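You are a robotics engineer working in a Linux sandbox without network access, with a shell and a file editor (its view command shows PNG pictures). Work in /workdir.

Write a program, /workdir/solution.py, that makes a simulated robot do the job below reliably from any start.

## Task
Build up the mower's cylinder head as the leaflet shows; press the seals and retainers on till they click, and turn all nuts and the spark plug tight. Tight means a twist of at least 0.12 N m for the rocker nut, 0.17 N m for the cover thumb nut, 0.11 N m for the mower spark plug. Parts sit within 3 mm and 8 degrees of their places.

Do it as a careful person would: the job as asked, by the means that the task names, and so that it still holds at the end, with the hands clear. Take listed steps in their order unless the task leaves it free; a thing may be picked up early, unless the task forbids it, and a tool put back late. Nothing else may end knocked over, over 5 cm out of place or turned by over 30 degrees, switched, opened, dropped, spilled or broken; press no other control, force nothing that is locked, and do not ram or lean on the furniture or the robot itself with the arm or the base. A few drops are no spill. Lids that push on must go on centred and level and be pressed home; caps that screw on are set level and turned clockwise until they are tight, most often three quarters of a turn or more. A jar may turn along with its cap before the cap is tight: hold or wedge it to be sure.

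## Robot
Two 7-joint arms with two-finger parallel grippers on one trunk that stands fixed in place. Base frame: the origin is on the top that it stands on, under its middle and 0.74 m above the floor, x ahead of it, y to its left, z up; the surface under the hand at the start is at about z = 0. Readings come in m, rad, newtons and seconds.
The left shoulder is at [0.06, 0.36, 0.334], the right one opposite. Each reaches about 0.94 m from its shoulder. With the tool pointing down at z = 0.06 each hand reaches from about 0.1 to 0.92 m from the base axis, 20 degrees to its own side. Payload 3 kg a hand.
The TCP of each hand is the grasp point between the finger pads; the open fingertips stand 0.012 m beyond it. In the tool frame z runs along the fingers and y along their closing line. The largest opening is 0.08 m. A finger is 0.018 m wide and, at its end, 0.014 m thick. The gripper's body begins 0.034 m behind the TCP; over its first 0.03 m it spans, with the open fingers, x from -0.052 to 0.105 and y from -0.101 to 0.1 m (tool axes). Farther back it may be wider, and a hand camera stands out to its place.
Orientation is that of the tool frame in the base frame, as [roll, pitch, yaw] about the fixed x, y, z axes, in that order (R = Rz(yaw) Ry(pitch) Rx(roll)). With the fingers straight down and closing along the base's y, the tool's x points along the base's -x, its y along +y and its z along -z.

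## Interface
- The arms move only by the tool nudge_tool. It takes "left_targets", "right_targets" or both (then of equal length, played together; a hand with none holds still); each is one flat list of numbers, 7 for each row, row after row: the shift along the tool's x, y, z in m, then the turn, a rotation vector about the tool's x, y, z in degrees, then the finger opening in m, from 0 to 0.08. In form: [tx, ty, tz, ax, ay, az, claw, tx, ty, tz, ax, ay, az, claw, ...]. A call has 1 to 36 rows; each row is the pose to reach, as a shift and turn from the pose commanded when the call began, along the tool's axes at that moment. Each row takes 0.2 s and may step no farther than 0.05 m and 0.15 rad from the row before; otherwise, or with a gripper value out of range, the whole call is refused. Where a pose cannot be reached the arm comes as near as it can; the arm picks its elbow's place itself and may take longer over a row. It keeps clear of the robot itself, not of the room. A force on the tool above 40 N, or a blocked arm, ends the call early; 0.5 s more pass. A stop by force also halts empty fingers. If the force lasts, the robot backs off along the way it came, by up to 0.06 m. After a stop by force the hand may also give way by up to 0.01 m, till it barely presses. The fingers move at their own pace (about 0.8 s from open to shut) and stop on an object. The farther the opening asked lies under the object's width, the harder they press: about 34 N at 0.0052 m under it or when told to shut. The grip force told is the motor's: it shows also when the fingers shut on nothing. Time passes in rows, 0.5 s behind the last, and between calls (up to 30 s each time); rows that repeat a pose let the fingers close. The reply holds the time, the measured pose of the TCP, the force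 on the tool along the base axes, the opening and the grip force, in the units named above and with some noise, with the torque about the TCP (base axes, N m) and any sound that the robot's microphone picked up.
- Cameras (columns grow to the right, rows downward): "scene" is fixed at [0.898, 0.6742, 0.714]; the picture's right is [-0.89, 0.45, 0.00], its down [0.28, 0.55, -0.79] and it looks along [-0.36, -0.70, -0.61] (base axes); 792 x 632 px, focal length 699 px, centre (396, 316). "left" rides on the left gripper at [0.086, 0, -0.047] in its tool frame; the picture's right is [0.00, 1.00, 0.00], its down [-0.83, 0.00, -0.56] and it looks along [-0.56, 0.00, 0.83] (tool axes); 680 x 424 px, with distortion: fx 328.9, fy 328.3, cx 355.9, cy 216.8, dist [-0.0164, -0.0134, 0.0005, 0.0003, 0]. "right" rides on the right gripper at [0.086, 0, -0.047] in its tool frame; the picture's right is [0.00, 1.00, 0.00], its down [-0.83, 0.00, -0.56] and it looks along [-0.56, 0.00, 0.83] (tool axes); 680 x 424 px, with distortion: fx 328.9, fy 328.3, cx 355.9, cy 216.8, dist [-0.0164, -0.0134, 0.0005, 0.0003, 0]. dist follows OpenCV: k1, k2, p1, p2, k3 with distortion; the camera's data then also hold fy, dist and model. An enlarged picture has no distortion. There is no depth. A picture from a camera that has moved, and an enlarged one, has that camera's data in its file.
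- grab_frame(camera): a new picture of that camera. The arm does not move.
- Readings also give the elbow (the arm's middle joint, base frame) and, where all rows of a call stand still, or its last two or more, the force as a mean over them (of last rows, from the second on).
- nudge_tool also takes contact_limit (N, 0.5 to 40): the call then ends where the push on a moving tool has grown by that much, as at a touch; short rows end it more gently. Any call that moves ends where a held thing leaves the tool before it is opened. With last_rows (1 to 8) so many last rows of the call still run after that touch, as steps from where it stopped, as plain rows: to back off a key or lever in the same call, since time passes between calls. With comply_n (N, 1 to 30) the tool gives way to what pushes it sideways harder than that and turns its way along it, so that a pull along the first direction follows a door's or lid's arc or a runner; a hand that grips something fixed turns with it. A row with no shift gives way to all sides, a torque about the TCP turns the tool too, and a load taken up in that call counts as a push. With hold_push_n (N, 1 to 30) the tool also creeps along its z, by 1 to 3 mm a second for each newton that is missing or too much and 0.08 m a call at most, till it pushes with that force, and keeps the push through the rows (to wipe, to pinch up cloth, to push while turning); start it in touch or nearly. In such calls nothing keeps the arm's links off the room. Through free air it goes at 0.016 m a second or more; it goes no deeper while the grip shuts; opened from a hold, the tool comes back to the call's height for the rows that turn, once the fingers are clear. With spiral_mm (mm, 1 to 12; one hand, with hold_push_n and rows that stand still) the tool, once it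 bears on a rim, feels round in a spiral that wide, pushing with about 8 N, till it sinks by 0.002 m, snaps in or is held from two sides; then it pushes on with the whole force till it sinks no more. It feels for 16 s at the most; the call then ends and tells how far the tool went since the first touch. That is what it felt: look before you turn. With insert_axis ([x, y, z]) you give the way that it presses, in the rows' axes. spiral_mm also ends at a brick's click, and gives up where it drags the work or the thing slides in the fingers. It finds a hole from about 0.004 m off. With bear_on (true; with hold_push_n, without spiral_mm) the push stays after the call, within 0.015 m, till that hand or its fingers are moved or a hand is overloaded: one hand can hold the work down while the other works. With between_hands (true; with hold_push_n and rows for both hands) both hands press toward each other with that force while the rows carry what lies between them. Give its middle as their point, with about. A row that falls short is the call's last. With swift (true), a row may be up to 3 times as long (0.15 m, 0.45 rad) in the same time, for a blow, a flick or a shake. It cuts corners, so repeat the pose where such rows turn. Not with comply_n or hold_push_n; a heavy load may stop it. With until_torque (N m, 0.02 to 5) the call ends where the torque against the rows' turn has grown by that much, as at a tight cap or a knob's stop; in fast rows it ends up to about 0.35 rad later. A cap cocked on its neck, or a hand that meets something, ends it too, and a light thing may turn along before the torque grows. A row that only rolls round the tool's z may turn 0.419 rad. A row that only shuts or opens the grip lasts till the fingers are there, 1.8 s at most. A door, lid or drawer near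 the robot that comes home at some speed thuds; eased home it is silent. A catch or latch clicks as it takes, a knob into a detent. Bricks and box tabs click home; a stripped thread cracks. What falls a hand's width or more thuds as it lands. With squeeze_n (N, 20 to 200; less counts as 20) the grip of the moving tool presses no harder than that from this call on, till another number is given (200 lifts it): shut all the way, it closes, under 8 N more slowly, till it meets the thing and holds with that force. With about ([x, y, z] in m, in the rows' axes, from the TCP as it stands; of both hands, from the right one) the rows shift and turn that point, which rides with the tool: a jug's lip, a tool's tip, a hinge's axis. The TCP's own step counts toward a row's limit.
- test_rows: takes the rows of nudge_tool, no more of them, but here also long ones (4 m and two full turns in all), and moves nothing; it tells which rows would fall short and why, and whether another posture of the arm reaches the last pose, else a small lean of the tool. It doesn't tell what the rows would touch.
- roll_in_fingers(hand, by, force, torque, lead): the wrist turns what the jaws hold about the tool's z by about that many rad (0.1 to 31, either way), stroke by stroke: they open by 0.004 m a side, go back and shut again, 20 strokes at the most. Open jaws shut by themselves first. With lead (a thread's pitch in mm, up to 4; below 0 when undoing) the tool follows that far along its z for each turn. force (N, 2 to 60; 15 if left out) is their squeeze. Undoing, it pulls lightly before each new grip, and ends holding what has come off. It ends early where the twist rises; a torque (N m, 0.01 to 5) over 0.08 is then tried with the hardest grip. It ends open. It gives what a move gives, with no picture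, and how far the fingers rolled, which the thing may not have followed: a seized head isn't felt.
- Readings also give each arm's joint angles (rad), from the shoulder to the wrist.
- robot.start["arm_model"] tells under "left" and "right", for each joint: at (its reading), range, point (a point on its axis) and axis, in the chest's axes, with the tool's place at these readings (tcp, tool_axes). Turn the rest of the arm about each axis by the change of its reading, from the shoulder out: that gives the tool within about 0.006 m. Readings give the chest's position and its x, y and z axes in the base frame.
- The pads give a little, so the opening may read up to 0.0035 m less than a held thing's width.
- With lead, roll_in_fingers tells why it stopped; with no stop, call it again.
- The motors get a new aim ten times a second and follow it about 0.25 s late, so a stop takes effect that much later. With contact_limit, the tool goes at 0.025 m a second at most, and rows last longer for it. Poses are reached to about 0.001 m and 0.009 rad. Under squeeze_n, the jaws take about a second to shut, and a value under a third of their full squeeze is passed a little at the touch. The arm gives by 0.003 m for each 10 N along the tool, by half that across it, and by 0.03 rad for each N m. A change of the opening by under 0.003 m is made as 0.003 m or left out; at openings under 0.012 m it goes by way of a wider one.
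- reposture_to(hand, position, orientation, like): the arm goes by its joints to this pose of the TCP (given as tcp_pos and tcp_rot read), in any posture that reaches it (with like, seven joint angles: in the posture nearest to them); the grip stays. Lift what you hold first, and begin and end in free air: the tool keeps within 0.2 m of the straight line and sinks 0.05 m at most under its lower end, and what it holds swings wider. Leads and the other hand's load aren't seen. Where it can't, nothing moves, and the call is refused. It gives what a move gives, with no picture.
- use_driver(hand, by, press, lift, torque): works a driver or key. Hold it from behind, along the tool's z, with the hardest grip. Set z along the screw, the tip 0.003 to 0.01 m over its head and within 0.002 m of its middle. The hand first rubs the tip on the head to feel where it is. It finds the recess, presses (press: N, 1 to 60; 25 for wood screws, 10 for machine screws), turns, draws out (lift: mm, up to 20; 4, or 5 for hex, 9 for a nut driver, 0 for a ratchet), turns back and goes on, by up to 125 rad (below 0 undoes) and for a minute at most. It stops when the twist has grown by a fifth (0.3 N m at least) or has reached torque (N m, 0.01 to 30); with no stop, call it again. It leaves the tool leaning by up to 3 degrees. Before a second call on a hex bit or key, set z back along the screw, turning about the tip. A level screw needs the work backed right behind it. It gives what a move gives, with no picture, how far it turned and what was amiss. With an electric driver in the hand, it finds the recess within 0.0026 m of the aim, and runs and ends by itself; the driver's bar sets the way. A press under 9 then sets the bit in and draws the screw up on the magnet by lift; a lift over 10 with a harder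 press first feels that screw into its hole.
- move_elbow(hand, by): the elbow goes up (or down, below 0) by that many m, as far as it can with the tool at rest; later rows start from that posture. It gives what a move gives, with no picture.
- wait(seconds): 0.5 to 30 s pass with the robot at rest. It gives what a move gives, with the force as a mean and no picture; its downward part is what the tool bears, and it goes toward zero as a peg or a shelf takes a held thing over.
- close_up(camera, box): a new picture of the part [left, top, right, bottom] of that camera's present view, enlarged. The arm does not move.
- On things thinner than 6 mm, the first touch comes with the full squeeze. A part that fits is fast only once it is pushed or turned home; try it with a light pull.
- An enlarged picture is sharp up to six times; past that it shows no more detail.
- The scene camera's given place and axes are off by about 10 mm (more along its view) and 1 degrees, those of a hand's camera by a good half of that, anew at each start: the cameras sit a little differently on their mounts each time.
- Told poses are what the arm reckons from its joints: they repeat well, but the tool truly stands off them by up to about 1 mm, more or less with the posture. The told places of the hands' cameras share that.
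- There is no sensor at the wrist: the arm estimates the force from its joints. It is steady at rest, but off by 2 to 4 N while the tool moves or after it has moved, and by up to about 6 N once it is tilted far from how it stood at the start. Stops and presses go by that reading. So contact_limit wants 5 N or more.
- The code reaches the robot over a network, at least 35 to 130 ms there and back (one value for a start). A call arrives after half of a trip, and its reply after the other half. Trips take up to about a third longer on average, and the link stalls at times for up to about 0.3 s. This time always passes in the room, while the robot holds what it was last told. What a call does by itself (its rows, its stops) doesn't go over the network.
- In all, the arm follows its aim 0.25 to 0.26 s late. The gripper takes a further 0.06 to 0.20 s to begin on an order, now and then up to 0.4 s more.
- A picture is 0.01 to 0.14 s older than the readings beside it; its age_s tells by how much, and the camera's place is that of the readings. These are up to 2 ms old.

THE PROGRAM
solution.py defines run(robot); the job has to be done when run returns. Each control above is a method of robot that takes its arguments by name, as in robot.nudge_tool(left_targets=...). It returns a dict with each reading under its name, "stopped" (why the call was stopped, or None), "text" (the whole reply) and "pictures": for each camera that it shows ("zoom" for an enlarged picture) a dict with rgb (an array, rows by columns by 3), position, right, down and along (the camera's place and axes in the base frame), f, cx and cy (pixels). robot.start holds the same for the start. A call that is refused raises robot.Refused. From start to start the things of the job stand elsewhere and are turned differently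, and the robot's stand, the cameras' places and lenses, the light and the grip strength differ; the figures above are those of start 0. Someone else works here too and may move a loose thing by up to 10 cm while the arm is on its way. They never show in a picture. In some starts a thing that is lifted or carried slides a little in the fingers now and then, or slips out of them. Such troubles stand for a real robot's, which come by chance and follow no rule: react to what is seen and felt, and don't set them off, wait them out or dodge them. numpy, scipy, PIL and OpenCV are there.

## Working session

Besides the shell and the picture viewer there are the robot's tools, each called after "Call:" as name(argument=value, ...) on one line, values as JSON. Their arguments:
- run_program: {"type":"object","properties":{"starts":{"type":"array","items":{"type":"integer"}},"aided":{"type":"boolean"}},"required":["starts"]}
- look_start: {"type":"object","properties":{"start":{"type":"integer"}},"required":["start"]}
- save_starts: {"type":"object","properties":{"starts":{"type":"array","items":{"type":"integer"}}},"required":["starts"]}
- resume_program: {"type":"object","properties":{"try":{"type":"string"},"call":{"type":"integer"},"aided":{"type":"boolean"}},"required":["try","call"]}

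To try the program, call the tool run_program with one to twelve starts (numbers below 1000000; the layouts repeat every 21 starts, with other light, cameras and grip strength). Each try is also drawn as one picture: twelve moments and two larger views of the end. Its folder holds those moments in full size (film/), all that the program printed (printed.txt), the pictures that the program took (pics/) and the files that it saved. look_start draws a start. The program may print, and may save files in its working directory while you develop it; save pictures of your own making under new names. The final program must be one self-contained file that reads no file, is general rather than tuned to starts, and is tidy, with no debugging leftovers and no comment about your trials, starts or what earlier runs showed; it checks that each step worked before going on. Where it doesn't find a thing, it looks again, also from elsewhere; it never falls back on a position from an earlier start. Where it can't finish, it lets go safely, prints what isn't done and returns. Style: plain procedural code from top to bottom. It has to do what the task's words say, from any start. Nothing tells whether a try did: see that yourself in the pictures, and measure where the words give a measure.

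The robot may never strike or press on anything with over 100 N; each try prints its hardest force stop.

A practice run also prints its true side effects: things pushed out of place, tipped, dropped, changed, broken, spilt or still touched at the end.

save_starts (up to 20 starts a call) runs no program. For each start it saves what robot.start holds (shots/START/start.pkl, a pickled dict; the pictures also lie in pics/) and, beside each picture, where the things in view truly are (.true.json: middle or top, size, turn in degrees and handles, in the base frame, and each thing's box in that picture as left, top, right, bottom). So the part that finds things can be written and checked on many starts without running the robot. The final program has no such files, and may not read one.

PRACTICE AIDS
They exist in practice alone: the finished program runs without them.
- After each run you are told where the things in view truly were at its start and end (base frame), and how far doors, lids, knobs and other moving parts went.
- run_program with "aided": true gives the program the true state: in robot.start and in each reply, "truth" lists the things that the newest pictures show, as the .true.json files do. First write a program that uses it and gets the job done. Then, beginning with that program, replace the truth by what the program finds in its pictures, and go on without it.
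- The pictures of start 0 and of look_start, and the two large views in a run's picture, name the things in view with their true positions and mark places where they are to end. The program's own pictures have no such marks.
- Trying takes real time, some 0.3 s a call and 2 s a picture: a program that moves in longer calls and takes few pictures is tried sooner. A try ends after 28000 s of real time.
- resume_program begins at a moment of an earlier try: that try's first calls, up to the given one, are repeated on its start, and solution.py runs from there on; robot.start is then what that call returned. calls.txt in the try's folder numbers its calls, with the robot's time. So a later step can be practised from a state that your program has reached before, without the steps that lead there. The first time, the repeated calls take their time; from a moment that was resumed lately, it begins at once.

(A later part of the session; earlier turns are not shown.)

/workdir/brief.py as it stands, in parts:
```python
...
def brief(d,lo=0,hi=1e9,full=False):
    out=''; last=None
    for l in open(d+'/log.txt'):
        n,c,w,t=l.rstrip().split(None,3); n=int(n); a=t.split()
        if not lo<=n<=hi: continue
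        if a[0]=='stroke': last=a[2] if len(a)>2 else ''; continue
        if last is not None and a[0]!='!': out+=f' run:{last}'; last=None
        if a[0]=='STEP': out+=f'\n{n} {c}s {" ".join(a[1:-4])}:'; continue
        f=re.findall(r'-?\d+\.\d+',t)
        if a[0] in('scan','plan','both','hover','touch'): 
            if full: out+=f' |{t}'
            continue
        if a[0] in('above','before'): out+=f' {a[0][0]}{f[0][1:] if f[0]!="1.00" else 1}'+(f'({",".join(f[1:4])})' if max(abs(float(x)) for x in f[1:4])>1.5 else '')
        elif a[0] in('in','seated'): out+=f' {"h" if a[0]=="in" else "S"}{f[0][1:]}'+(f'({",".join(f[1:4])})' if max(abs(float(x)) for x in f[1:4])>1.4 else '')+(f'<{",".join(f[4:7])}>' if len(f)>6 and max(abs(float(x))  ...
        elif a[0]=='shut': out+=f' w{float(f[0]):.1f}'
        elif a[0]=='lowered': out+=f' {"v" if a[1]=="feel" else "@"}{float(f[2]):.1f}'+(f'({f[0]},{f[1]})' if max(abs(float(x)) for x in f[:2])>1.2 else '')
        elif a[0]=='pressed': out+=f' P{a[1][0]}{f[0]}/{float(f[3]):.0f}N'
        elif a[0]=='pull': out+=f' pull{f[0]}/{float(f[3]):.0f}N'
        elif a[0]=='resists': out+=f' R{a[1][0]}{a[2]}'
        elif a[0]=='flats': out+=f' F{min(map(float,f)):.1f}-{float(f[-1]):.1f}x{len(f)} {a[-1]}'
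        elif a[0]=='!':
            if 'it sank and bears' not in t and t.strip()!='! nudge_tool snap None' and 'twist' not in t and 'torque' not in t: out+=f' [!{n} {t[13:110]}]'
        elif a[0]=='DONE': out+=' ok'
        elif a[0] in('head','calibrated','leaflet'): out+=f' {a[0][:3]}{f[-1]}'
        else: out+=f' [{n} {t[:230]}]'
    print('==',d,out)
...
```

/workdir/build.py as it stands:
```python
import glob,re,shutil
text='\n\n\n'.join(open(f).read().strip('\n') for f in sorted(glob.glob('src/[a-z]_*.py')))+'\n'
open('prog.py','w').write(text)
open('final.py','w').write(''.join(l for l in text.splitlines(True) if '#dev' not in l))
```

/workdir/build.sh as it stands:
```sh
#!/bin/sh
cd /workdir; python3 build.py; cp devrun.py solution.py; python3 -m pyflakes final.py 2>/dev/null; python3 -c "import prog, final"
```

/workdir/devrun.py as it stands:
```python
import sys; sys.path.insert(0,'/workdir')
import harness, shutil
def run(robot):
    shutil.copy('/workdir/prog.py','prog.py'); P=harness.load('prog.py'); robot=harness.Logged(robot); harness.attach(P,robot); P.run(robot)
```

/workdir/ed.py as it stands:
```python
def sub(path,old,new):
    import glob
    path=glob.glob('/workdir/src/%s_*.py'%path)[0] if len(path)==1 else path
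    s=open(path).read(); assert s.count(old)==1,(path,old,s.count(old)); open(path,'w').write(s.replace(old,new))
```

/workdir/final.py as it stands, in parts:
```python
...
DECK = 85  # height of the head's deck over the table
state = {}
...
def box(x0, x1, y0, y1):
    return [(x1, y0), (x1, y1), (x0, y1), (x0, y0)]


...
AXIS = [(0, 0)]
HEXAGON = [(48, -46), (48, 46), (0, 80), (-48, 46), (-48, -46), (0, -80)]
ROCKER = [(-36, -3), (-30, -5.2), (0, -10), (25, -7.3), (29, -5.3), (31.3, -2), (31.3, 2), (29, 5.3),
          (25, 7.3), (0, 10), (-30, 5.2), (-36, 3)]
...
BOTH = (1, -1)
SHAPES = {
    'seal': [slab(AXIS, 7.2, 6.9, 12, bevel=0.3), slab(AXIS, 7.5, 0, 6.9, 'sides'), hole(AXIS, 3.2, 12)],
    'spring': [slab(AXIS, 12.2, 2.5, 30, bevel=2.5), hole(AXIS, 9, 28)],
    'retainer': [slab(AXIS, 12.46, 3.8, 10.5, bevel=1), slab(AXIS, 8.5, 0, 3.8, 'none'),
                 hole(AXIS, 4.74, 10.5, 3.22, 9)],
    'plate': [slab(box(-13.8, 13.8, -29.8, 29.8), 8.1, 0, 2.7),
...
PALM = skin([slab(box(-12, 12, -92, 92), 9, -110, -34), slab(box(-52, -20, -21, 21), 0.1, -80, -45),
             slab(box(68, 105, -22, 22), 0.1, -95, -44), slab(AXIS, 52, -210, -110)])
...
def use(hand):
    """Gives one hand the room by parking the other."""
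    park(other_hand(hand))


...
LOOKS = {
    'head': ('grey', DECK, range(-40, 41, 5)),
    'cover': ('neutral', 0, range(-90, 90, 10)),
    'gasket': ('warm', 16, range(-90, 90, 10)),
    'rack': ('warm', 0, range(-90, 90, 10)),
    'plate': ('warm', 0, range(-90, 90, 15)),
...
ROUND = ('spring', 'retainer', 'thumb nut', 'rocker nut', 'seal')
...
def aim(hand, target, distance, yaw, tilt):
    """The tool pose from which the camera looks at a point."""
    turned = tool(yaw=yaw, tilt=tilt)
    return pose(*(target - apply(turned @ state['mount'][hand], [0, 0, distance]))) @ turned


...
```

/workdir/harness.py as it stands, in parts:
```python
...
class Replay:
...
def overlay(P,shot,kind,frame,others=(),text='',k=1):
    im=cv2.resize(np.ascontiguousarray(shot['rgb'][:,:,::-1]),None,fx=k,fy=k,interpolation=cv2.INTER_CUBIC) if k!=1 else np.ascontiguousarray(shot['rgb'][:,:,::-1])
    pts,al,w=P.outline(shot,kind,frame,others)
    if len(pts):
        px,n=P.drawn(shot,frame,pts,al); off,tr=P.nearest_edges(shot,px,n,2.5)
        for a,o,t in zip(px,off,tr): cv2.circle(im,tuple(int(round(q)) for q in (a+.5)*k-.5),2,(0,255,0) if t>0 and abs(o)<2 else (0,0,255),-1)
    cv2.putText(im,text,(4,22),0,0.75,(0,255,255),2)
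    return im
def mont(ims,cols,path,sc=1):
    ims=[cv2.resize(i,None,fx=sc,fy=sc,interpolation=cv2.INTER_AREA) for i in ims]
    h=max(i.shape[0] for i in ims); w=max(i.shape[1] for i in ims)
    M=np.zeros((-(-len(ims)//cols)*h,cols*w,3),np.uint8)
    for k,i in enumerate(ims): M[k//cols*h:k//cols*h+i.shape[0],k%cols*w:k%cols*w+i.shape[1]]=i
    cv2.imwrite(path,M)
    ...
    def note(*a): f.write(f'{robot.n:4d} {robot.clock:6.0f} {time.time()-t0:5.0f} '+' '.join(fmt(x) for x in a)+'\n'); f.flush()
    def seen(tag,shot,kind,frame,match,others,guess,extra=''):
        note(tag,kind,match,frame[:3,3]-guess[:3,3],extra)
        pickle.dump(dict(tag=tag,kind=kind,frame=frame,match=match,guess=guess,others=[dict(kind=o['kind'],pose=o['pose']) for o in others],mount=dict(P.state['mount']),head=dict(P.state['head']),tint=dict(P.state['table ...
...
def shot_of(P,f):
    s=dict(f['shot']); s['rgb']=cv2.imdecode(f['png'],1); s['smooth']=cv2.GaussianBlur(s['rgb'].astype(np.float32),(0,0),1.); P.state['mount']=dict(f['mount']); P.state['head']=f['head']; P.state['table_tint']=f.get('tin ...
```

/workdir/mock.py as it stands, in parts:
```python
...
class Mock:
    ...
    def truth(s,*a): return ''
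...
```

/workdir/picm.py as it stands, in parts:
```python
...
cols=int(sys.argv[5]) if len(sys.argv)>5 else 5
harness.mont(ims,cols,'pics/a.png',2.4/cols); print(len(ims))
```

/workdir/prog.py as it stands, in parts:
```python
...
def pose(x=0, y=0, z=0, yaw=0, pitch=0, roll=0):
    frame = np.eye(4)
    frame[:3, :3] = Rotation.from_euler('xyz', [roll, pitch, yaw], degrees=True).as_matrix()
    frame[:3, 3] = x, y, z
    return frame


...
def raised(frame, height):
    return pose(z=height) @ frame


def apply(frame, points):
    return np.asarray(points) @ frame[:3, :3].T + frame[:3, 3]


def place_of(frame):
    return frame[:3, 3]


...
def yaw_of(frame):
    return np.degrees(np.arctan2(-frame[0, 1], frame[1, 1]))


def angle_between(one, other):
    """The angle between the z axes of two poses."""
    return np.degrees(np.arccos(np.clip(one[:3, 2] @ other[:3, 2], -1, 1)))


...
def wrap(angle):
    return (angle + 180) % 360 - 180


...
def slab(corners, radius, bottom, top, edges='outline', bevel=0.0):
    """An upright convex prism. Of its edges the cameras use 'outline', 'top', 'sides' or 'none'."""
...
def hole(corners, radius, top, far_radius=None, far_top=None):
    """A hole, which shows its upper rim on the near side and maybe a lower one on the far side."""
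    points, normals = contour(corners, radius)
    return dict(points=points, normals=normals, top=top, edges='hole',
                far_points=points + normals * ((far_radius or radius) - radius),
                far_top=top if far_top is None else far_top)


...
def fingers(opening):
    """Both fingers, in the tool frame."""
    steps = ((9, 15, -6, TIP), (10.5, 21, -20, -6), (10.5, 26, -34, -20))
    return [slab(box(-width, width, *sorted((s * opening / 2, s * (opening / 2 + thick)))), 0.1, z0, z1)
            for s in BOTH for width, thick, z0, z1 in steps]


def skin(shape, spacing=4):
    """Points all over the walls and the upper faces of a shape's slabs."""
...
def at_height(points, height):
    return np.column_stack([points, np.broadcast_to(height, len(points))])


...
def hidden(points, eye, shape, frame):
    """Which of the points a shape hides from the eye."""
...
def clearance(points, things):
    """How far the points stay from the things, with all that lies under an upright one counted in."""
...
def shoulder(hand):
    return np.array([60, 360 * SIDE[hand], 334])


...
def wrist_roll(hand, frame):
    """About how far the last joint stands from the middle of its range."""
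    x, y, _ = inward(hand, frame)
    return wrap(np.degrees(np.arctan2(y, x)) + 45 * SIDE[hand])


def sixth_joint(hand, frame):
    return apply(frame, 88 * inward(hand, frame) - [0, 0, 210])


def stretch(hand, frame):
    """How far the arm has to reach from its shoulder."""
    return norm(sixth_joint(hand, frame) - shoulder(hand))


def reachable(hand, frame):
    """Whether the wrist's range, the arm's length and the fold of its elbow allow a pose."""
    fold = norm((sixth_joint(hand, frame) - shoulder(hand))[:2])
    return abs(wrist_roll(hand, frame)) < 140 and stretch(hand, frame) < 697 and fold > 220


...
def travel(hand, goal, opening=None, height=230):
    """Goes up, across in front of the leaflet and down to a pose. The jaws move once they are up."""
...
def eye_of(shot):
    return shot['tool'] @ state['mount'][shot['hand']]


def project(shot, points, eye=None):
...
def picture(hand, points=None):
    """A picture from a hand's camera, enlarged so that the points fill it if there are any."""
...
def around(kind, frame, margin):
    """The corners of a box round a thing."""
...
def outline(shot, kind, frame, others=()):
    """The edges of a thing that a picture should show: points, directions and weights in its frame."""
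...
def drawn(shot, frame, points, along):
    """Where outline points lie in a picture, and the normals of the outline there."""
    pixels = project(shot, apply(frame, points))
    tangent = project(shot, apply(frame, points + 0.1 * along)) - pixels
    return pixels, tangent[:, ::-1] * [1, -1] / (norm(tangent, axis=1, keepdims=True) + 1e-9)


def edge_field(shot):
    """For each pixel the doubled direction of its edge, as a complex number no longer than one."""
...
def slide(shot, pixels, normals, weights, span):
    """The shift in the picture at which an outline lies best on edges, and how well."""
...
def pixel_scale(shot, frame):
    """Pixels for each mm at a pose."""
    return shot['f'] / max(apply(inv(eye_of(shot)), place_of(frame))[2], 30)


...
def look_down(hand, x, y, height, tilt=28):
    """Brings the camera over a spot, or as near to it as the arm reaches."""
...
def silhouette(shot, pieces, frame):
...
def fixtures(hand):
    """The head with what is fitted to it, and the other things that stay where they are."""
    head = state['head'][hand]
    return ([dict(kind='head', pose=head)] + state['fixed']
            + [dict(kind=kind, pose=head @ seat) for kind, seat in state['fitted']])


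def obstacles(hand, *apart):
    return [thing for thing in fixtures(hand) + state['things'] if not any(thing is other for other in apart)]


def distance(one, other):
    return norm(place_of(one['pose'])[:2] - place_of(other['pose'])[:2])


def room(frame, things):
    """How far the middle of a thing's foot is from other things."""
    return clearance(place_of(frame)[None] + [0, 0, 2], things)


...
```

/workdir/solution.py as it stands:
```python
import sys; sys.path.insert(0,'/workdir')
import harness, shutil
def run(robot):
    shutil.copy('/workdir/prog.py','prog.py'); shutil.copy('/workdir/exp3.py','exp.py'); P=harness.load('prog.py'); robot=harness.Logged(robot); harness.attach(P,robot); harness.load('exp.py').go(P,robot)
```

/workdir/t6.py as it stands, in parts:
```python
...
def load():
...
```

```bash
cd /workdir; python3 - <<'E'
import pickle,harness,numpy as np,cv2
F=pickle.load(open('F24.pkl','rb'))
P=harness.load()
Z=[f for f in F if f['tag']=='zoom']
ims=[]
for i in (4,22,29,9,14,30):
    f=Z[i]; s=harness.shot_of(P,f); im=np.ascontiguousarray(s['rgb'][:,:,::-1]); sc=P.pixel_scale(s,f['frame']); cv2.putText(im,f"{i} {sc:.2f}px/mm",(4,25),0,.8,(0,255,255),2); ims.append(im)
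harness.mont(ims,2,'pics/a.png',1)
G=pickle.load(open('F23.pkl','rb'))+F
import collections
D=collections.defaultdict(list)
for f in G:
    if f['tag'] in('above','before'): D[f['kind'],f['tag']].append(round(f['match'],2))
for k in sorted(D): print(k,sorted(map(float,D[k]))[:8],len(D[k]))
E
```

```text
('cover', 'above') [0.57, 0.92, 0.92, 0.94, 0.95, 0.95, 0.95, 0.95] 11
('cover', 'before') [0.32, 0.84, 0.94, 0.97, 0.97, 0.98, 0.99, 0.99] 11
('gasket', 'above') [0.81, 0.81, 0.87, 0.99, 0.99, 1.0, 1.0, 1.0] 10
('gasket', 'before') [0.75, 0.76, 0.79, 0.82, 0.84, 0.84, 0.88, 0.91] 8
('plate', 'above') [0.91, 0.93, 0.93, 0.95, 0.97, 0.97, 0.97, 0.98] 8
('plate', 'before') [0.78, 0.79, 0.79, 0.82, 0.86, 0.87, 0.89, 0.89] 8
('plug', 'above') [0.84, 0.87, 0.9, 0.92, 0.93, 0.93, 0.93, 0.93] 10
('plug', 'before') [0.73, 0.79, 0.83, 0.83, 0.85, 0.85, 0.85, 0.86] 10
('pushrod', 'above') [0.96, 0.96, 0.96, 0.97, 0.97, 0.98, 0.98, 0.98] 16
('pushrod', 'before') [0.95, 0.96, 0.97, 0.99, 0.99, 0.99, 0.99, 1.0] 16
('retainer', 'above') [0.98, 0.99, 1.0, 1.0, 1.0, 1.0, 1.0, 1.0] 18
('retainer', 'before') [0.95, 0.95, 0.95, 0.95, 0.95, 0.95, 0.95, 0.97] 17
('rocker', 'above') [0.99, 0.99, 1.0, 1.0, 1.0, 1.0, 1.0, 1.0] 16
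('rocker', 'before') [0.04, 0.9, 0.93, 0.93, 0.94, 0.95, 0.95, 0.98] 15
('rocker nut', 'above') [0.77, 0.77, 0.78, 0.8, 0.8, 0.81, 0.81, 0.81] 18
('rocker nut', 'before') [0.72, 0.73, 0.75, 0.77, 0.77, 0.77, 0.78, 0.78] 17
('seal', 'above') [0.37, 0.92, 0.93, 0.95, 0.99, 0.99, 0.99, 0.99] 20
('seal', 'before') [0.3, 0.95, 0.95, 0.96, 0.96, 0.96, 0.96, 0.96] 19
('spring', 'above') [0.9, 0.94, 0.95, 0.96, 1.0, 1.0, 1.0, 1.0] 18
('spring', 'before') [0.74, 0.76, 0.77, 0.78, 0.79, 0.8, 0.8, 0.82] 17
('thumb nut', 'above') [0.13, 0.4, 0.44, 0.45, 0.46, 0.48, 0.48, 0.5] 19
('thumb nut', 'before') [0.66, 0.7, 0.74, 0.75, 0.76, 0.76, 0.76, 0.79] 16
```

View /workdir/pics/a.png

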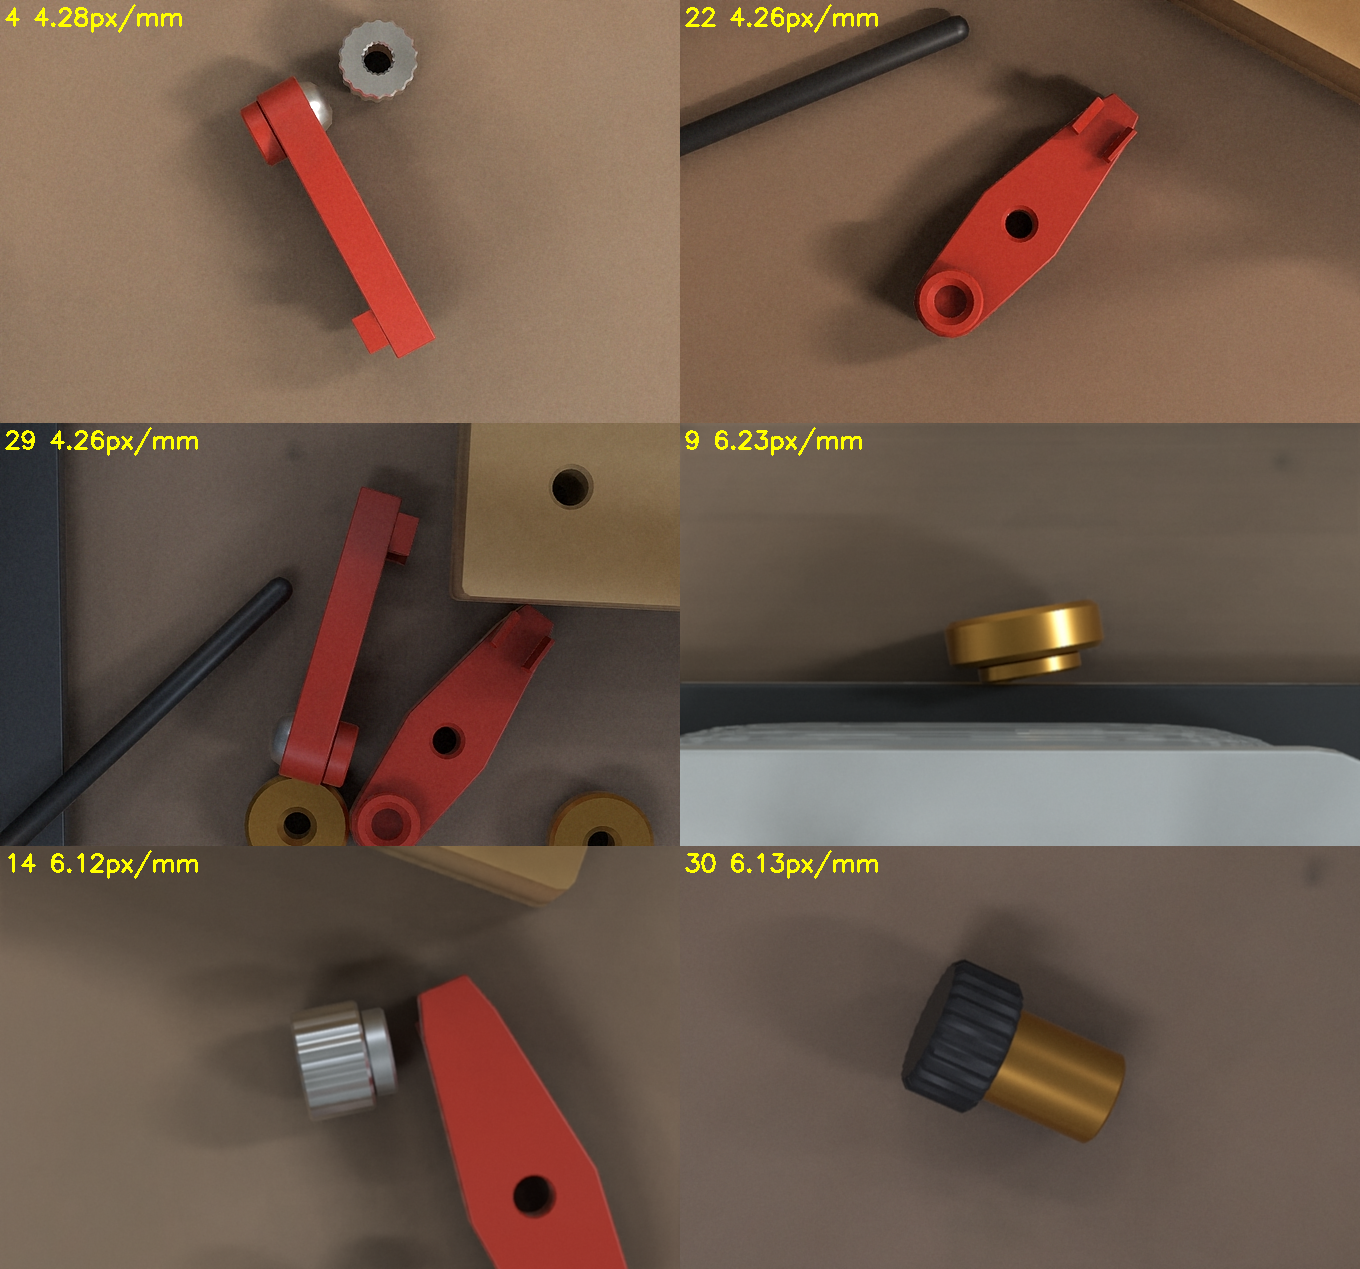

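```bash
cd /workdir; cp -r src src_v2; mv src/f_fit.py src/g_fit.py; mv src/e_fetch.py src/f_fetch.py
cat > src/e_fallen.py <<'E'
# ---------------------------------------------------------------- parts that have fallen

# rolls: the turns about its x axis at which a part may come to rest. hold: the height on it at which
# it is taken to stand it up again. Springs and pushrods are the same at both ends.
FALLS = {
    'seal': dict(rolls=(0, 90, 180), hold=6),
    'spring': dict(rolls=(0, 90), hold=19),
    'retainer': dict(rolls=(0, 90, 180), hold=7),
    'plate': dict(rolls=(0, 155), hold=1.4),
    'pushrod': dict(rolls=(90, 78), hold=80),
    'rocker': dict(rolls=(0, 90, -90, 180), hold=10.5),
    'rocker nut': dict(rolls=(0, 90, 180), hold=9),
    'gasket': dict(rolls=(0,)),
    'cover': dict(rolls=(0,)),
    'thumb nut': dict(rolls=(0, 85, 180), hold=26),
    'plug': dict(rolls=(90,), hold=50),
}
OTHER_END = {'spring': pose(z=30, roll=180), 'pushrod': pose(z=94, roll=180)}
BARE = slab(box(-215, 275, -585, 585), 0.1, -1, 0)  # the table's top, measured from the head


def toppled(thing):
    return thing['pose'][2, 2] < 0.85


def resting(kind, frame):
    """A part turned as in a pose, with its middle over the origin and its lowest point level with it."""
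    points = apply(frame, skin(SHAPES[kind]))
    return pose(*-(points.min(0) + points.max(0))[:2] / 2, -points[:, 2].min()) @ frame


def bare_faces(shot, things):
    """For each pixel the height of the flat face that it should show, or nan at and near all else."""
    table = raised(state['head'][shot['hand']], -DECK)
    pieces = [(BARE, table)] + [(piece, thing['pose']) for thing in things for piece in SHAPES[thing['kind']]]
    heights = np.full(shot['rgb'].shape[:2], np.nan)
    border = np.ones((9, 9), np.uint8)
    for piece, frame in sorted(pieces, key=lambda entry: entry[1][2, 3] + entry[0]['top']):
        face = dict(piece, bottom=piece['top'])
        heights[cv2.dilate(silhouette(shot, [face if 'bottom' not in piece else piece], frame), border) > 0] = np.nan
        if piece is BARE or piece.get('flat'):
            heights[cv2.erode(silhouette(shot, [face], frame), border) > 0] = frame[2, 3] + piece['top']
    heights[cv2.dilate(silhouette(shot, fingers(shot['opening']), shot['tool']), border, iterations=3) > 0] = np.nan
    return heights


def strays(shot, kind, things):
    """Spots where a picture has something on a face that should be bare, each with its promise."""
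    heights = bare_faces(shot, things)
    edges = (np.abs(edge_field(shot)) > 0.4) & ~np.isnan(heights)
    colour = cv2.dilate(coloured(shot, colour_of(kind)), np.ones((3, 3)))
    count, labels = cv2.connectedComponents(cv2.dilate(edges.astype(np.uint8), np.ones((5, 5))))
    lens = np.array([[shot['f'], 0, shot['cx']], [0, shot['fy'], shot['cy']], [0, 0, 1]])
    eye, found = eye_of(shot), []
    for label in range(1, count):
        patch = edges & (labels == label)
        if patch.sum() > 20:
            pixel = np.argwhere(patch).mean(0)[None, None, ::-1] + 0.5
            ray = eye[:3, :3] @ [*cv2.undistortPoints(pixel, lens, np.array(shot['dist'])).ravel(), 1]
            floor = np.median(heights[patch])
            spot = place_of(eye) + ray * (floor + 7 - eye[2, 3]) / ray[2] - [0, 0, 7]
            found.append(((colour[patch].mean() + 0.2) * min(patch.sum(), 100), spot))
    return found


def attitudes(shot, kind, spot, search):
    """For each way that a part may lie, the poses near a spot that best suit a picture from above."""
    guesses = []
    for roll in FALLS[kind]['rolls']:
        lying = resting(kind, pose(roll=roll))
        step = 360 if kind in ROUND and roll % 180 == 0 else 4 if kind in ('pushrod', 'gasket', 'cover') else 10
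        rated = []
        for yaw in range(0, 360, step):
            frame = pose(*spot, yaw) @ lying
            points, along, weights = outline(shot, kind, frame)
            span = search * pixel_scale(shot, frame)
            shift, score = slide(shot, *drawn(shot, frame, points, along), weights, span)
            rated.append((score, yaw, shifted(shot, frame, shift)))
        for _ in range(2):
            if rated:
                _, yaw, frame = max(rated, key=lambda entry: entry[:2])
                guesses.append(frame)
                rated = [entry for entry in rated if abs(wrap(entry[1] - yaw)) > 40]
    return guesses


def side_views(hand, spot):
    """Two tool poses from which the camera has a slanting view of a spot."""
    things, target, views = obstacles(hand), spot[None] + [0, 0, 8], []
    options = [aim(hand, spot, 330, yaw, 0) for yaw in range(-180, 180, 20)]
    for view in sorted(options, key=lambda view: abs(wrist_roll(hand, view))):
        eye = place_of(view @ state['mount'][hand])
        if (len(views) < 2 and reachable(hand, view) and clearance(apply(view, PALM), things) > 25
                and all(abs(wrap(yaw_of(view) - yaw_of(other))) > 70 for other in views)
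                and not any(hidden(target, eye, SHAPES[t['kind']], t['pose'])[0] for t in fixtures(hand))):
            views.append(view)
    return views


def examine(hand, kind, spot):
    """Finds out from three sides how a part lies at a spot. Gives it, or None if it is not there."""
    size = norm(skin(SHAPES[kind]) - skin(SHAPES[kind]).mean(0), axis=1).max()
    search = 10 + 0.4 * size
    region = spot + np.vstack([at_height(box(-1, 1, -1, 1), z) for z in (0, 0.4)]) * (size + search)
    use(hand)
    look_down(hand, *spot[:2], 330)
    shots = [picture(hand, region)]
    guesses = attitudes(shots[0], kind, spot, search)
    for view in side_views(hand, spot):
        travel(hand, view, 80, view[2, 3])
        shots.append(picture(hand, region))
    best, least = None, 0.5
    for guess in guesses:
        thing = dict(kind=kind, pose=guess, shot=shots[0], floor=spot[2])
        leeway = 6 if toppled(thing) or kind not in ROUND else 1
        thing['spread'] = (2, 2, 0.3 * leeway, leeway, leeway / 3, 6 * (leeway > 1))
        others = [other for other in obstacles(hand) if room(guess, [other]) > 0 or other['kind'] == 'head']
        thing['pose'], match = fit(shots, kind, guess, thing['spread'], 2, middle_of(kind, guess), others)
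        face = silhouette(shots[0], SHAPES[kind][:1], thing['pose']) > 0
        colour = coloured(shots[0], colour_of(kind))[face].mean() if face.any() else 0
        for shot in shots: seen('examine', shot, kind, thing['pose'], match, others, pose(*spot), [angle_between(thing['pose'], pose()), colour])  #dev
        if match + 0.3 * colour > least and (colour > 0.2 or colour_of(kind) == 'neutral'):
            best, least = thing, match + 0.3 * colour
    note('examined', kind, best and [*place_of(best['pose']), angle_between(best['pose'], pose())], least, state['robot'].truth(kind, True))  #dev
    return best


def search_for(kind, shots, known):
    """Examines what the pictures show besides the known things, until it proves to be a fallen part."""
    spots = [entry for shot in shots for entry in strays(shot, kind, fixtures(shot['hand']) + known)]
    for shot in shots: seen('search', shot, kind, pose(), 0, fixtures(shot['hand']) + known, pose(), len(spots))  #dev
    tried = []
    for _, spot in sorted(spots, key=lambda entry: -entry[0]):
        if len(tried) < 4 and all(norm(spot - other) > 25 for other in tried):
            tried.append(spot)
            thing = examine('left' if spot[1] > -50 else 'right', kind, spot)
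            if thing:
                state['things'] = [other for other in state['things']
                                   if other['kind'] not in FALLS or distance(other, thing) > 12] + [thing]
                return True
    return False
E
cat > /tmp/e1.py <<'E'
from ed import sub
# geometry
sub('a','''def slab(corners, radius, bottom, top, edges='outline', bevel=0.0):
    """An upright convex prism. Of its edges the cameras use 'outline', 'top', 'sides' or 'none'."""
''','''def slab(corners, radius, bottom, top, edges='outline', bevel=0.0, flat=False):
    """An upright convex prism; a flat one has a plain top on which things may come to lie.

    Of its edges the cameras use 'outline', 'top', 'sides', 'none', or 'under': only once it has toppled.
    """
''')
sub('a',"edges=edges, bevel=bevel,\n","edges=edges, bevel=bevel, flat=flat,\n")
sub('a','''def solids(shape):
    return [piece for piece in shape if piece['edges'] != 'hole']
''','''def pit(corners, radius):
    """A hole in the underside."""
    return dict(hole(corners, radius, 0), edges='pit')


def solids(shape):
    return [piece for piece in shape if 'planes' in piece]
''')
sub('a',"slab(AXIS, 7.5, 0, 6.9, 'sides'), hole(AXIS, 3.2, 12)],","slab(AXIS, 7.5, 0, 6.9, 'sides'), hole(AXIS, 3.2, 12),\n             pit(AXIS, 6.2)],")
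sub('a',"""slab(AXIS, 8.5, 0, 3.8, 'none'),
                 hole(AXIS, 4.74, 10.5, 3.22, 9)],""","""slab(AXIS, 8.4, 0, 3.8, 'under'),
                 hole(AXIS, 4.74, 10.5, 3.22, 9), pit(AXIS, 3.3)],""")
sub('a',"""    + [hole([(12, 26 * s)], 4.55, 2.7, far_top=0.5) for s in BOTH],""","""    + [hole([(12, 26 * s)], 4.55, 2.7, far_top=0.5) for s in BOTH]
    + [pit([(u, 26 * s)], radius) for u, radius in ((-12, 6.1), (12, 4.55)) for s in BOTH],""")
sub('a',"""[slab(ROCKER, 1, 5.9, 15.5), slab([(24, 0)], 6, 0, 19, 'none'), hole(AXIS, 3.35, 15.5)],""",
"""[slab(ROCKER, 1, 5.9, 15.5), slab([(24, 0)], 7.2, 0, 5.9, 'under'), slab([(24, 0)], 4, 15.5, 19, 'none'),
               slab(box(-34.4, -25.6, -5.3, 5.3), 0.1, 0, 5.9, 'under'), hole(AXIS, 3.35, 15.5), pit([(24, 0)], 3.8)],""")
sub('a',"""[slab(AXIS, 8.6, 0, 15, 'top'), hole(AXIS, 3.2, 15)],""","""[slab(AXIS, 8.6, 3.5, 15, 'top'), slab(AXIS, 6.8, 0, 3.5, 'under'), hole(AXIS, 3.2, 15), pit(AXIS, 3.2)],""")
sub('a',"""slab(AXIS, 7.95, 0, 21)],""","""slab(AXIS, 7.95, 0, 21), pit(AXIS, 3.2)],""")
sub('a',"""1, 0, 40, 'top')],""","""1, 0, 40, 'top', flat=True)] + [hole([(0, along)], 4.5, 40) for along in (-49.5, -8.7, 44.3)],""")
sub('a',"""0.1, 0, 5, 'none')]""","""0.1, 0, 5, 'none', flat=True)]""")
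sub('a',"""[slab(HEXAGON, 12, -10, 0, 'top'), slab(box(-46, 46, -48, 48), 12, -DECK, -10, 'none'),""","""[slab(HEXAGON, 12, -10, 0, 'top', flat=True), slab(box(-46, 46, -48, 48), 12, -DECK, -10, 'none'),""")
sub('a',"""8, -DECK, -76, 'none')]""","""8, -DECK, -76, 'none', flat=True)]""")
sub('a',"""1, 0, 40, 'top', flat=True)] + [hole([(0, along)], 4.5, 40) for along in (-49.5, -8.7, 44.3)],""","""1, 0, 40, 'top', flat=True)],""")
# motion
sub('b','''    fold = norm((sixth_joint(hand, frame) - shoulder(hand))[:2])
    return abs(wrist_roll(hand, frame)) < 140 and stretch(hand, frame) < 697 and fold > 220
''','''    outward = (sixth_joint(hand, frame) - shoulder(hand))[:2]
    return (abs(wrist_roll(hand, frame)) < 140 and outward @ frame[:2, 2] < 0.7 * norm(outward)
            and stretch(hand, frame) < 697 and norm(outward) > 220)
''')
# vision
sub('c','''        if edges == 'hole':
            rim = np.where(near[:, None], at_height(points, piece['top']),
                           at_height(piece['far_points'], piece['far_top']))
            found.append((rim, along, 2 * length * above, at_height(points, piece['top'])))
            continue
''','''        if edges in ('hole', 'pit'):
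            rim = np.where(near[:, None], at_height(points, piece['top']),
                           at_height(piece['far_points'], piece['far_top']))
            face_on = (local[2] - piece['top']) / norm(local) * (1 if edges == 'hole' else -1)
            found.append((rim, along, 2 * length * (face_on > 0.3), at_height(points, piece['top'])))
            continue
        if frame[2, 2] < 0.3 and edges != 'none' and kind != 'plate':
            edges = 'outline'
''')
sub('c','''def fit(shots, kind''','''def shifted(shot, frame, shift):
    """A pose moved on the level by as much as a shift in a picture."""
    pixels = project(shot, place_of(frame) + np.eye(3) * [1, 1, 0])
    return pose(*np.linalg.solve((pixels[:2] - pixels[2]).T, shift)) @ frame


def middle_of(kind, frame):
    """Level axes through the middle of a thing, with x along its own."""
    return pose(*around(kind, frame, 0).mean(0), np.degrees(np.arctan2(frame[1, 0], frame[0, 0])))


def fit(shots, kind''')
sub('d','''    pixels = project(shot, apply(frame, [0, 0, SHAPES[kind][0]['top']]) + np.eye(3) * [1, 1, 0])
    shift = np.linalg.solve((pixels[:2] - pixels[2]).T, np.subtract(best, span))
    return pose(*shift) @ frame, likeness
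''','''    return shifted(shot, frame, np.subtract(best, span)), likeness
''')
sub('d','''def coloured(shot, colour):''','''def colour_of(kind):
    return LOOKS[kind][0] if kind in LOOKS else 'neutral'


def coloured(shot, colour):''')
sub('d','''        frame = max((frame, frame @ pose(yaw=180)), key=lambda rack: np.sum(
            shot['tint'][..., 2] * silhouette(shot, SHAPES['plug'], rack @ plug)))
''','''        frame = max((frame, frame @ pose(yaw=180)), key=lambda rack: np.sum(
            (1 - coloured(shot, 'warm')) * silhouette(shot, SHAPES['plug'][:1], rack @ plug)))
''')
E
python3 /tmp/e1.py; ./build.sh
```

```text
(no output)
```

```bash
cd /workdir; python3 - <<'E'
from ed import sub
sub('c','(face_on > 0.3)','(face_on > 0.15)')
E
./build.sh; cat > t19.py <<'E'
import pickle,harness,numpy as np,cv2,time,re
F=pickle.load(open('F24.pkl','rb')); P=harness.load()
Z=[f for f in F if f['tag']=='wide']; ims=[]
for f in Z[3::6]:
    s=harness.shot_of(P,f); t=time.time()
    L=[l for l in open(f['dir']+'/log.txt') if ' leaflet ' in l][0]; a=[float(x) for x in re.findall(r'-?\d+\.\d+',L)]
    K=[dict(kind='head',pose=f['head'][s['hand']]),dict(kind='leaflet',pose=P.pose(*a[:3],a[3],63))]
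    H=P.bare_faces(s,K); S=P.strays(s,f['kind'],K); im=np.ascontiguousarray(s['rgb'][:,:,::-1]); im[np.isnan(H)]//=2
    im[(np.abs(P.edge_field(s))>.4)&~np.isnan(H)]=(255,0,255)
    for sc,p in S:
        u=P.project(s,p+[0,0,7]).round().astype(int); cv2.putText(im,f'{sc:.0f}',(u[0]+8,u[1]),0,.6,(0,255,255),2)
    cv2.putText(im,f"{f['kind']} {time.time()-t:.1f}s",(4,25),0,.8,(0,255,0),2); ims.append(im)
harness.mont(ims,3,'pics/a.png',.85)
E
python3 t19.py
```

```text
(no output)
```

View /workdir/pics/a.png

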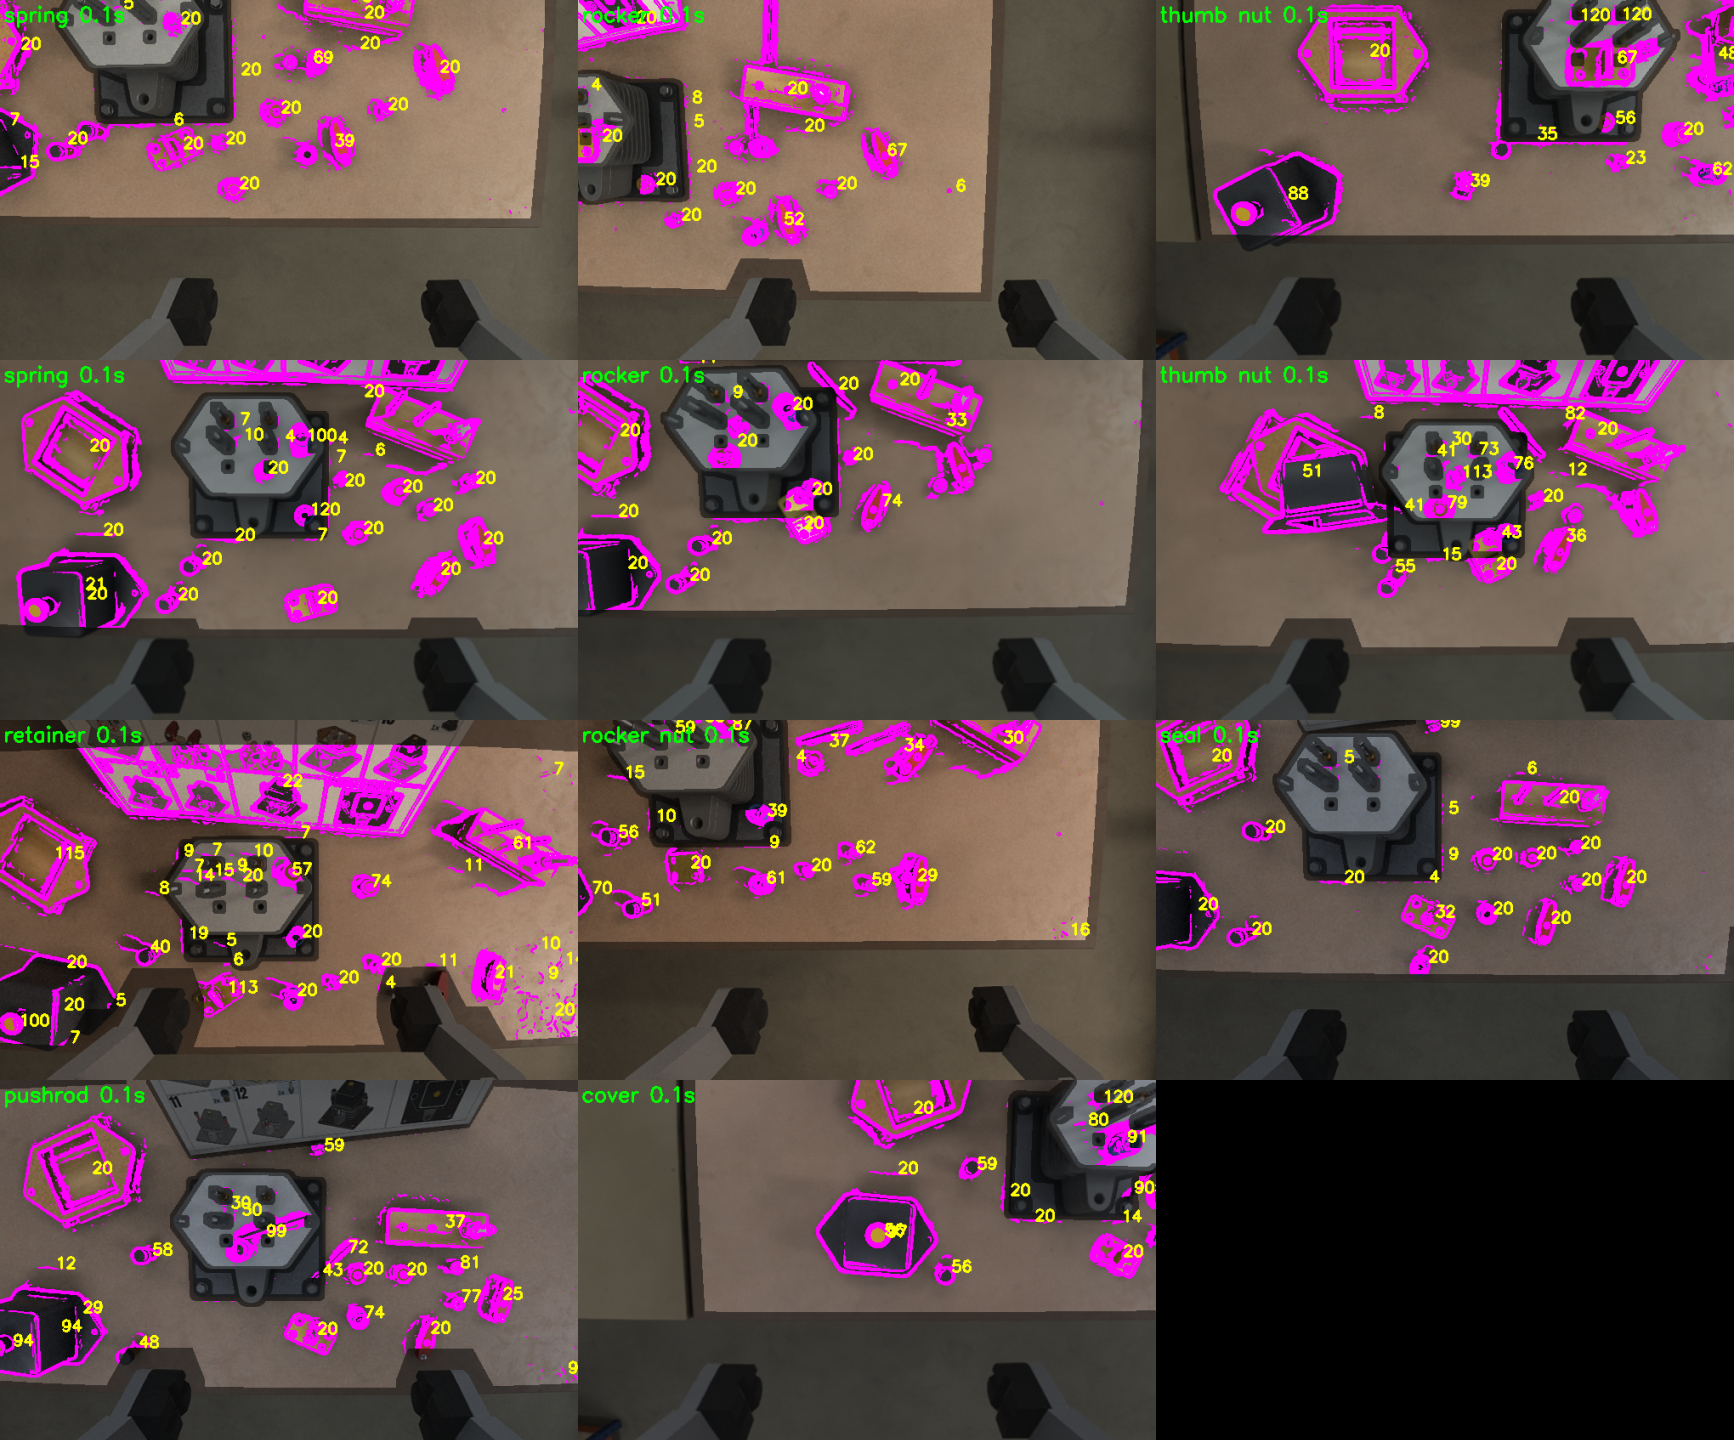

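```bash
cd /workdir; python3 - <<'E'
from ed import sub
sub('e','''    table = raised(state['head'][shot['hand']], -DECK)
    pieces = [(BARE, table)] + [(piece, thing['pose']) for thing in things for piece in SHAPES[thing['kind']]]
''','''    pieces = [(piece, thing['pose']) for thing in things for piece in SHAPES[thing['kind']]]
    pieces.sort(key=lambda entry: entry[1][2, 3] + entry[0]['top'])
''')
sub('e','''in sorted(pieces, key=lambda entry: entry[1][2, 3] + entry[0]['top']):''','''in [(TABLE, raised(state['head'][shot['hand']], -DECK))] + pieces:''')
sub('e',"if piece is BARE or piece.get('flat'):","if piece.get('flat'):")
sub('e',"BARE = slab(box(-215, 275, -585, 585), 0.1, -1, 0)  # the table's top, measured from the head","TABLE = slab(box(-215, 275, -585, 585), 0.1, -1, 0, flat=True)  # measured from the head")
sub('e',"> 0.4) & ~np","> 0.62) & ~np")
E
./build.sh; sed -i 's/>\.4)/>.62)/; s/Z\[3::6\]/Z[4::6]/' t19.py; python3 t19.py; cp pics/a.png pics/b.png
cat > t20.py <<'E'
import pickle,harness,numpy as np,cv2,time,re
from numpy.linalg import norm
F=pickle.load(open('F24.pkl','rb')); P=harness.load()
Z=[f for f in F if f['tag']=='zoom']; ims=[]; rng=np.random.default_rng(0)
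for i,f in enumerate(Z):
    s=harness.shot_of(P,f); t=time.time(); kind=f['kind']; c=f['frame'][:3,3]
    size=norm(P.skin(P.SHAPES[kind])-P.skin(P.SHAPES[kind]).mean(0),axis=1).max(); search=10+.4*size
    spot=np.array([*(c[:2]+rng.uniform(-.5,.5,2)*search),85 if c[2]>85 else 0])
    R=[]
    for g in P.attitudes(s,kind,spot,search):
        lee=6 if g[2,2]<.85 or kind not in P.ROUND else 1
        fr,m=P.fit([s],kind,g,(2,2,.3*lee,lee,lee/3,6*(lee>1)),2,P.middle_of(kind,g))
        face=P.silhouette(s,P.SHAPES[kind][:1],fr)>0; col=P.coloured(s,P.colour_of(kind))[face].mean()
        R.append((m+.3*col,m,col,fr))
    R.sort(key=lambda r:-r[0]); print(i,kind,f'{time.time()-t:.1f}s',' '.join(f'{P.angle_between(r[3],P.pose()):.0f}:{r[1]:.2f}/{r[2]:.2f}' for r in R[:5]))
    ims.append(harness.overlay(P,s,kind,R[0][3],text=f'{i}'))
harness.mont(ims,6,'pics/a.png',.42)
E
python3 t20.py
```

```text
0 seal 0.5s 0:0.94/1.00 180:0.41/0.94 92:0.32/0.46 88:0.38/0.01
1 plate 1.3s 1:0.84/0.91 159:0.69/0.85 159:0.59/0.85 1:0.56/0.91
2 pushrod 1.3s 89:0.96/0.81 91:0.95/0.81 75:0.95/0.79 76:0.91/0.78
3 pushrod 1.4s 90:0.98/0.84 90:0.98/0.84 76:0.98/0.81 76:0.96/0.81
4 rocker 1.7s 92:0.84/0.99 92:0.82/1.00 92:0.80/0.99 92:0.79/0.99 176:0.32/0.59
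5 rocker nut 0.3s 0:0.83/0.88 180:0.77/0.90 92:0.58/0.67 91:0.47/0.59
6 thumb nut 0.4s 1:0.41/0.40 83:0.44/0.10 89:0.46/0.00 179:0.25/0.00
7 seal 0.4s 0:0.97/1.00 172:0.48/0.98 89:0.41/0.02 88:0.33/0.01
8 spring 0.3s 0:0.92/0.68 90:0.40/0.34 90:0.33/0.51
9 retainer 0.4s 89:0.78/0.02 91:0.76/0.06 174:0.30/0.50 0:0.33/0.33
10 retainer 0.4s 0:1.00/0.97 180:0.94/0.99 94:0.30/0.47 89:0.26/0.44
11 plate 1.1s 166:0.97/0.93 2:0.78/0.93 4:0.43/0.93 157:0.39/0.91
12 pushrod 1.3s 90:0.69/0.00 79:0.68/0.00 79:0.59/0.00 90:0.59/0.00
13 pushrod 1.5s 89:0.97/0.83 92:0.97/0.81 75:0.97/0.78 76:0.96/0.80
14 rocker nut 0.4s 91:0.65/0.70 90:0.61/0.70 0:0.54/0.70 178:0.51/0.70
15 gasket 1.2s 5:0.69/0.73 4:0.69/0.73
16 cover 1.1s 0:0.22/0.38 0:0.22/0.38
17 seal 0.4s 90:0.74/0.97 88:0.61/0.00 178:0.47/0.42 0:0.37/0.16
18 retainer 0.4s 0:0.98/1.00 179:0.69/1.00 91:0.30/0.00 92:0.26/0.05
19 plate 1.2s 156:0.82/0.95 151:0.37/0.81 2:0.36/0.84 2:0.25/0.83
20 pushrod 1.5s 75:0.98/0.77 76:0.97/0.77 90:0.96/0.79 90:0.96/0.79
21 pushrod 1.5s 75:0.97/0.78 90:0.97/0.80 90:0.96/0.80 77:0.96/0.78
22 rocker 1.7s 1:0.98/0.99 178:0.86/0.99 1:0.59/0.91 91:0.42/0.79 91:0.38/0.78
23 cover 1.2s 4:0.60/0.91 4:0.60/0.91
24 seal 0.4s 90:0.76/0.96 176:0.47/0.42 88:0.50/0.00 0:0.43/0.18
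25 spring 0.3s 0:0.73/0.68 86:0.26/0.52 87:0.36/0.06
26 pushrod 1.5s 77:0.98/0.91 89:0.96/0.93 91:0.95/0.91 79:0.96/0.88
27 pushrod 1.5s 90:0.98/0.97 90:0.98/0.97 76:0.95/0.97 76:0.95/0.97
28 rocker 1.9s 1:0.98/1.00 178:0.86/1.00 0:0.63/0.91 178:0.45/0.26 91:0.33/0.63
29 rocker 1.9s 179:0.46/0.44 89:0.49/0.00 92:0.46/0.00 92:0.43/0.00 87:0.42/0.00
30 thumb nut 0.4s 83:0.43/0.78 178:0.38/0.63 0:0.40/0.54 83:0.39/0.14
```

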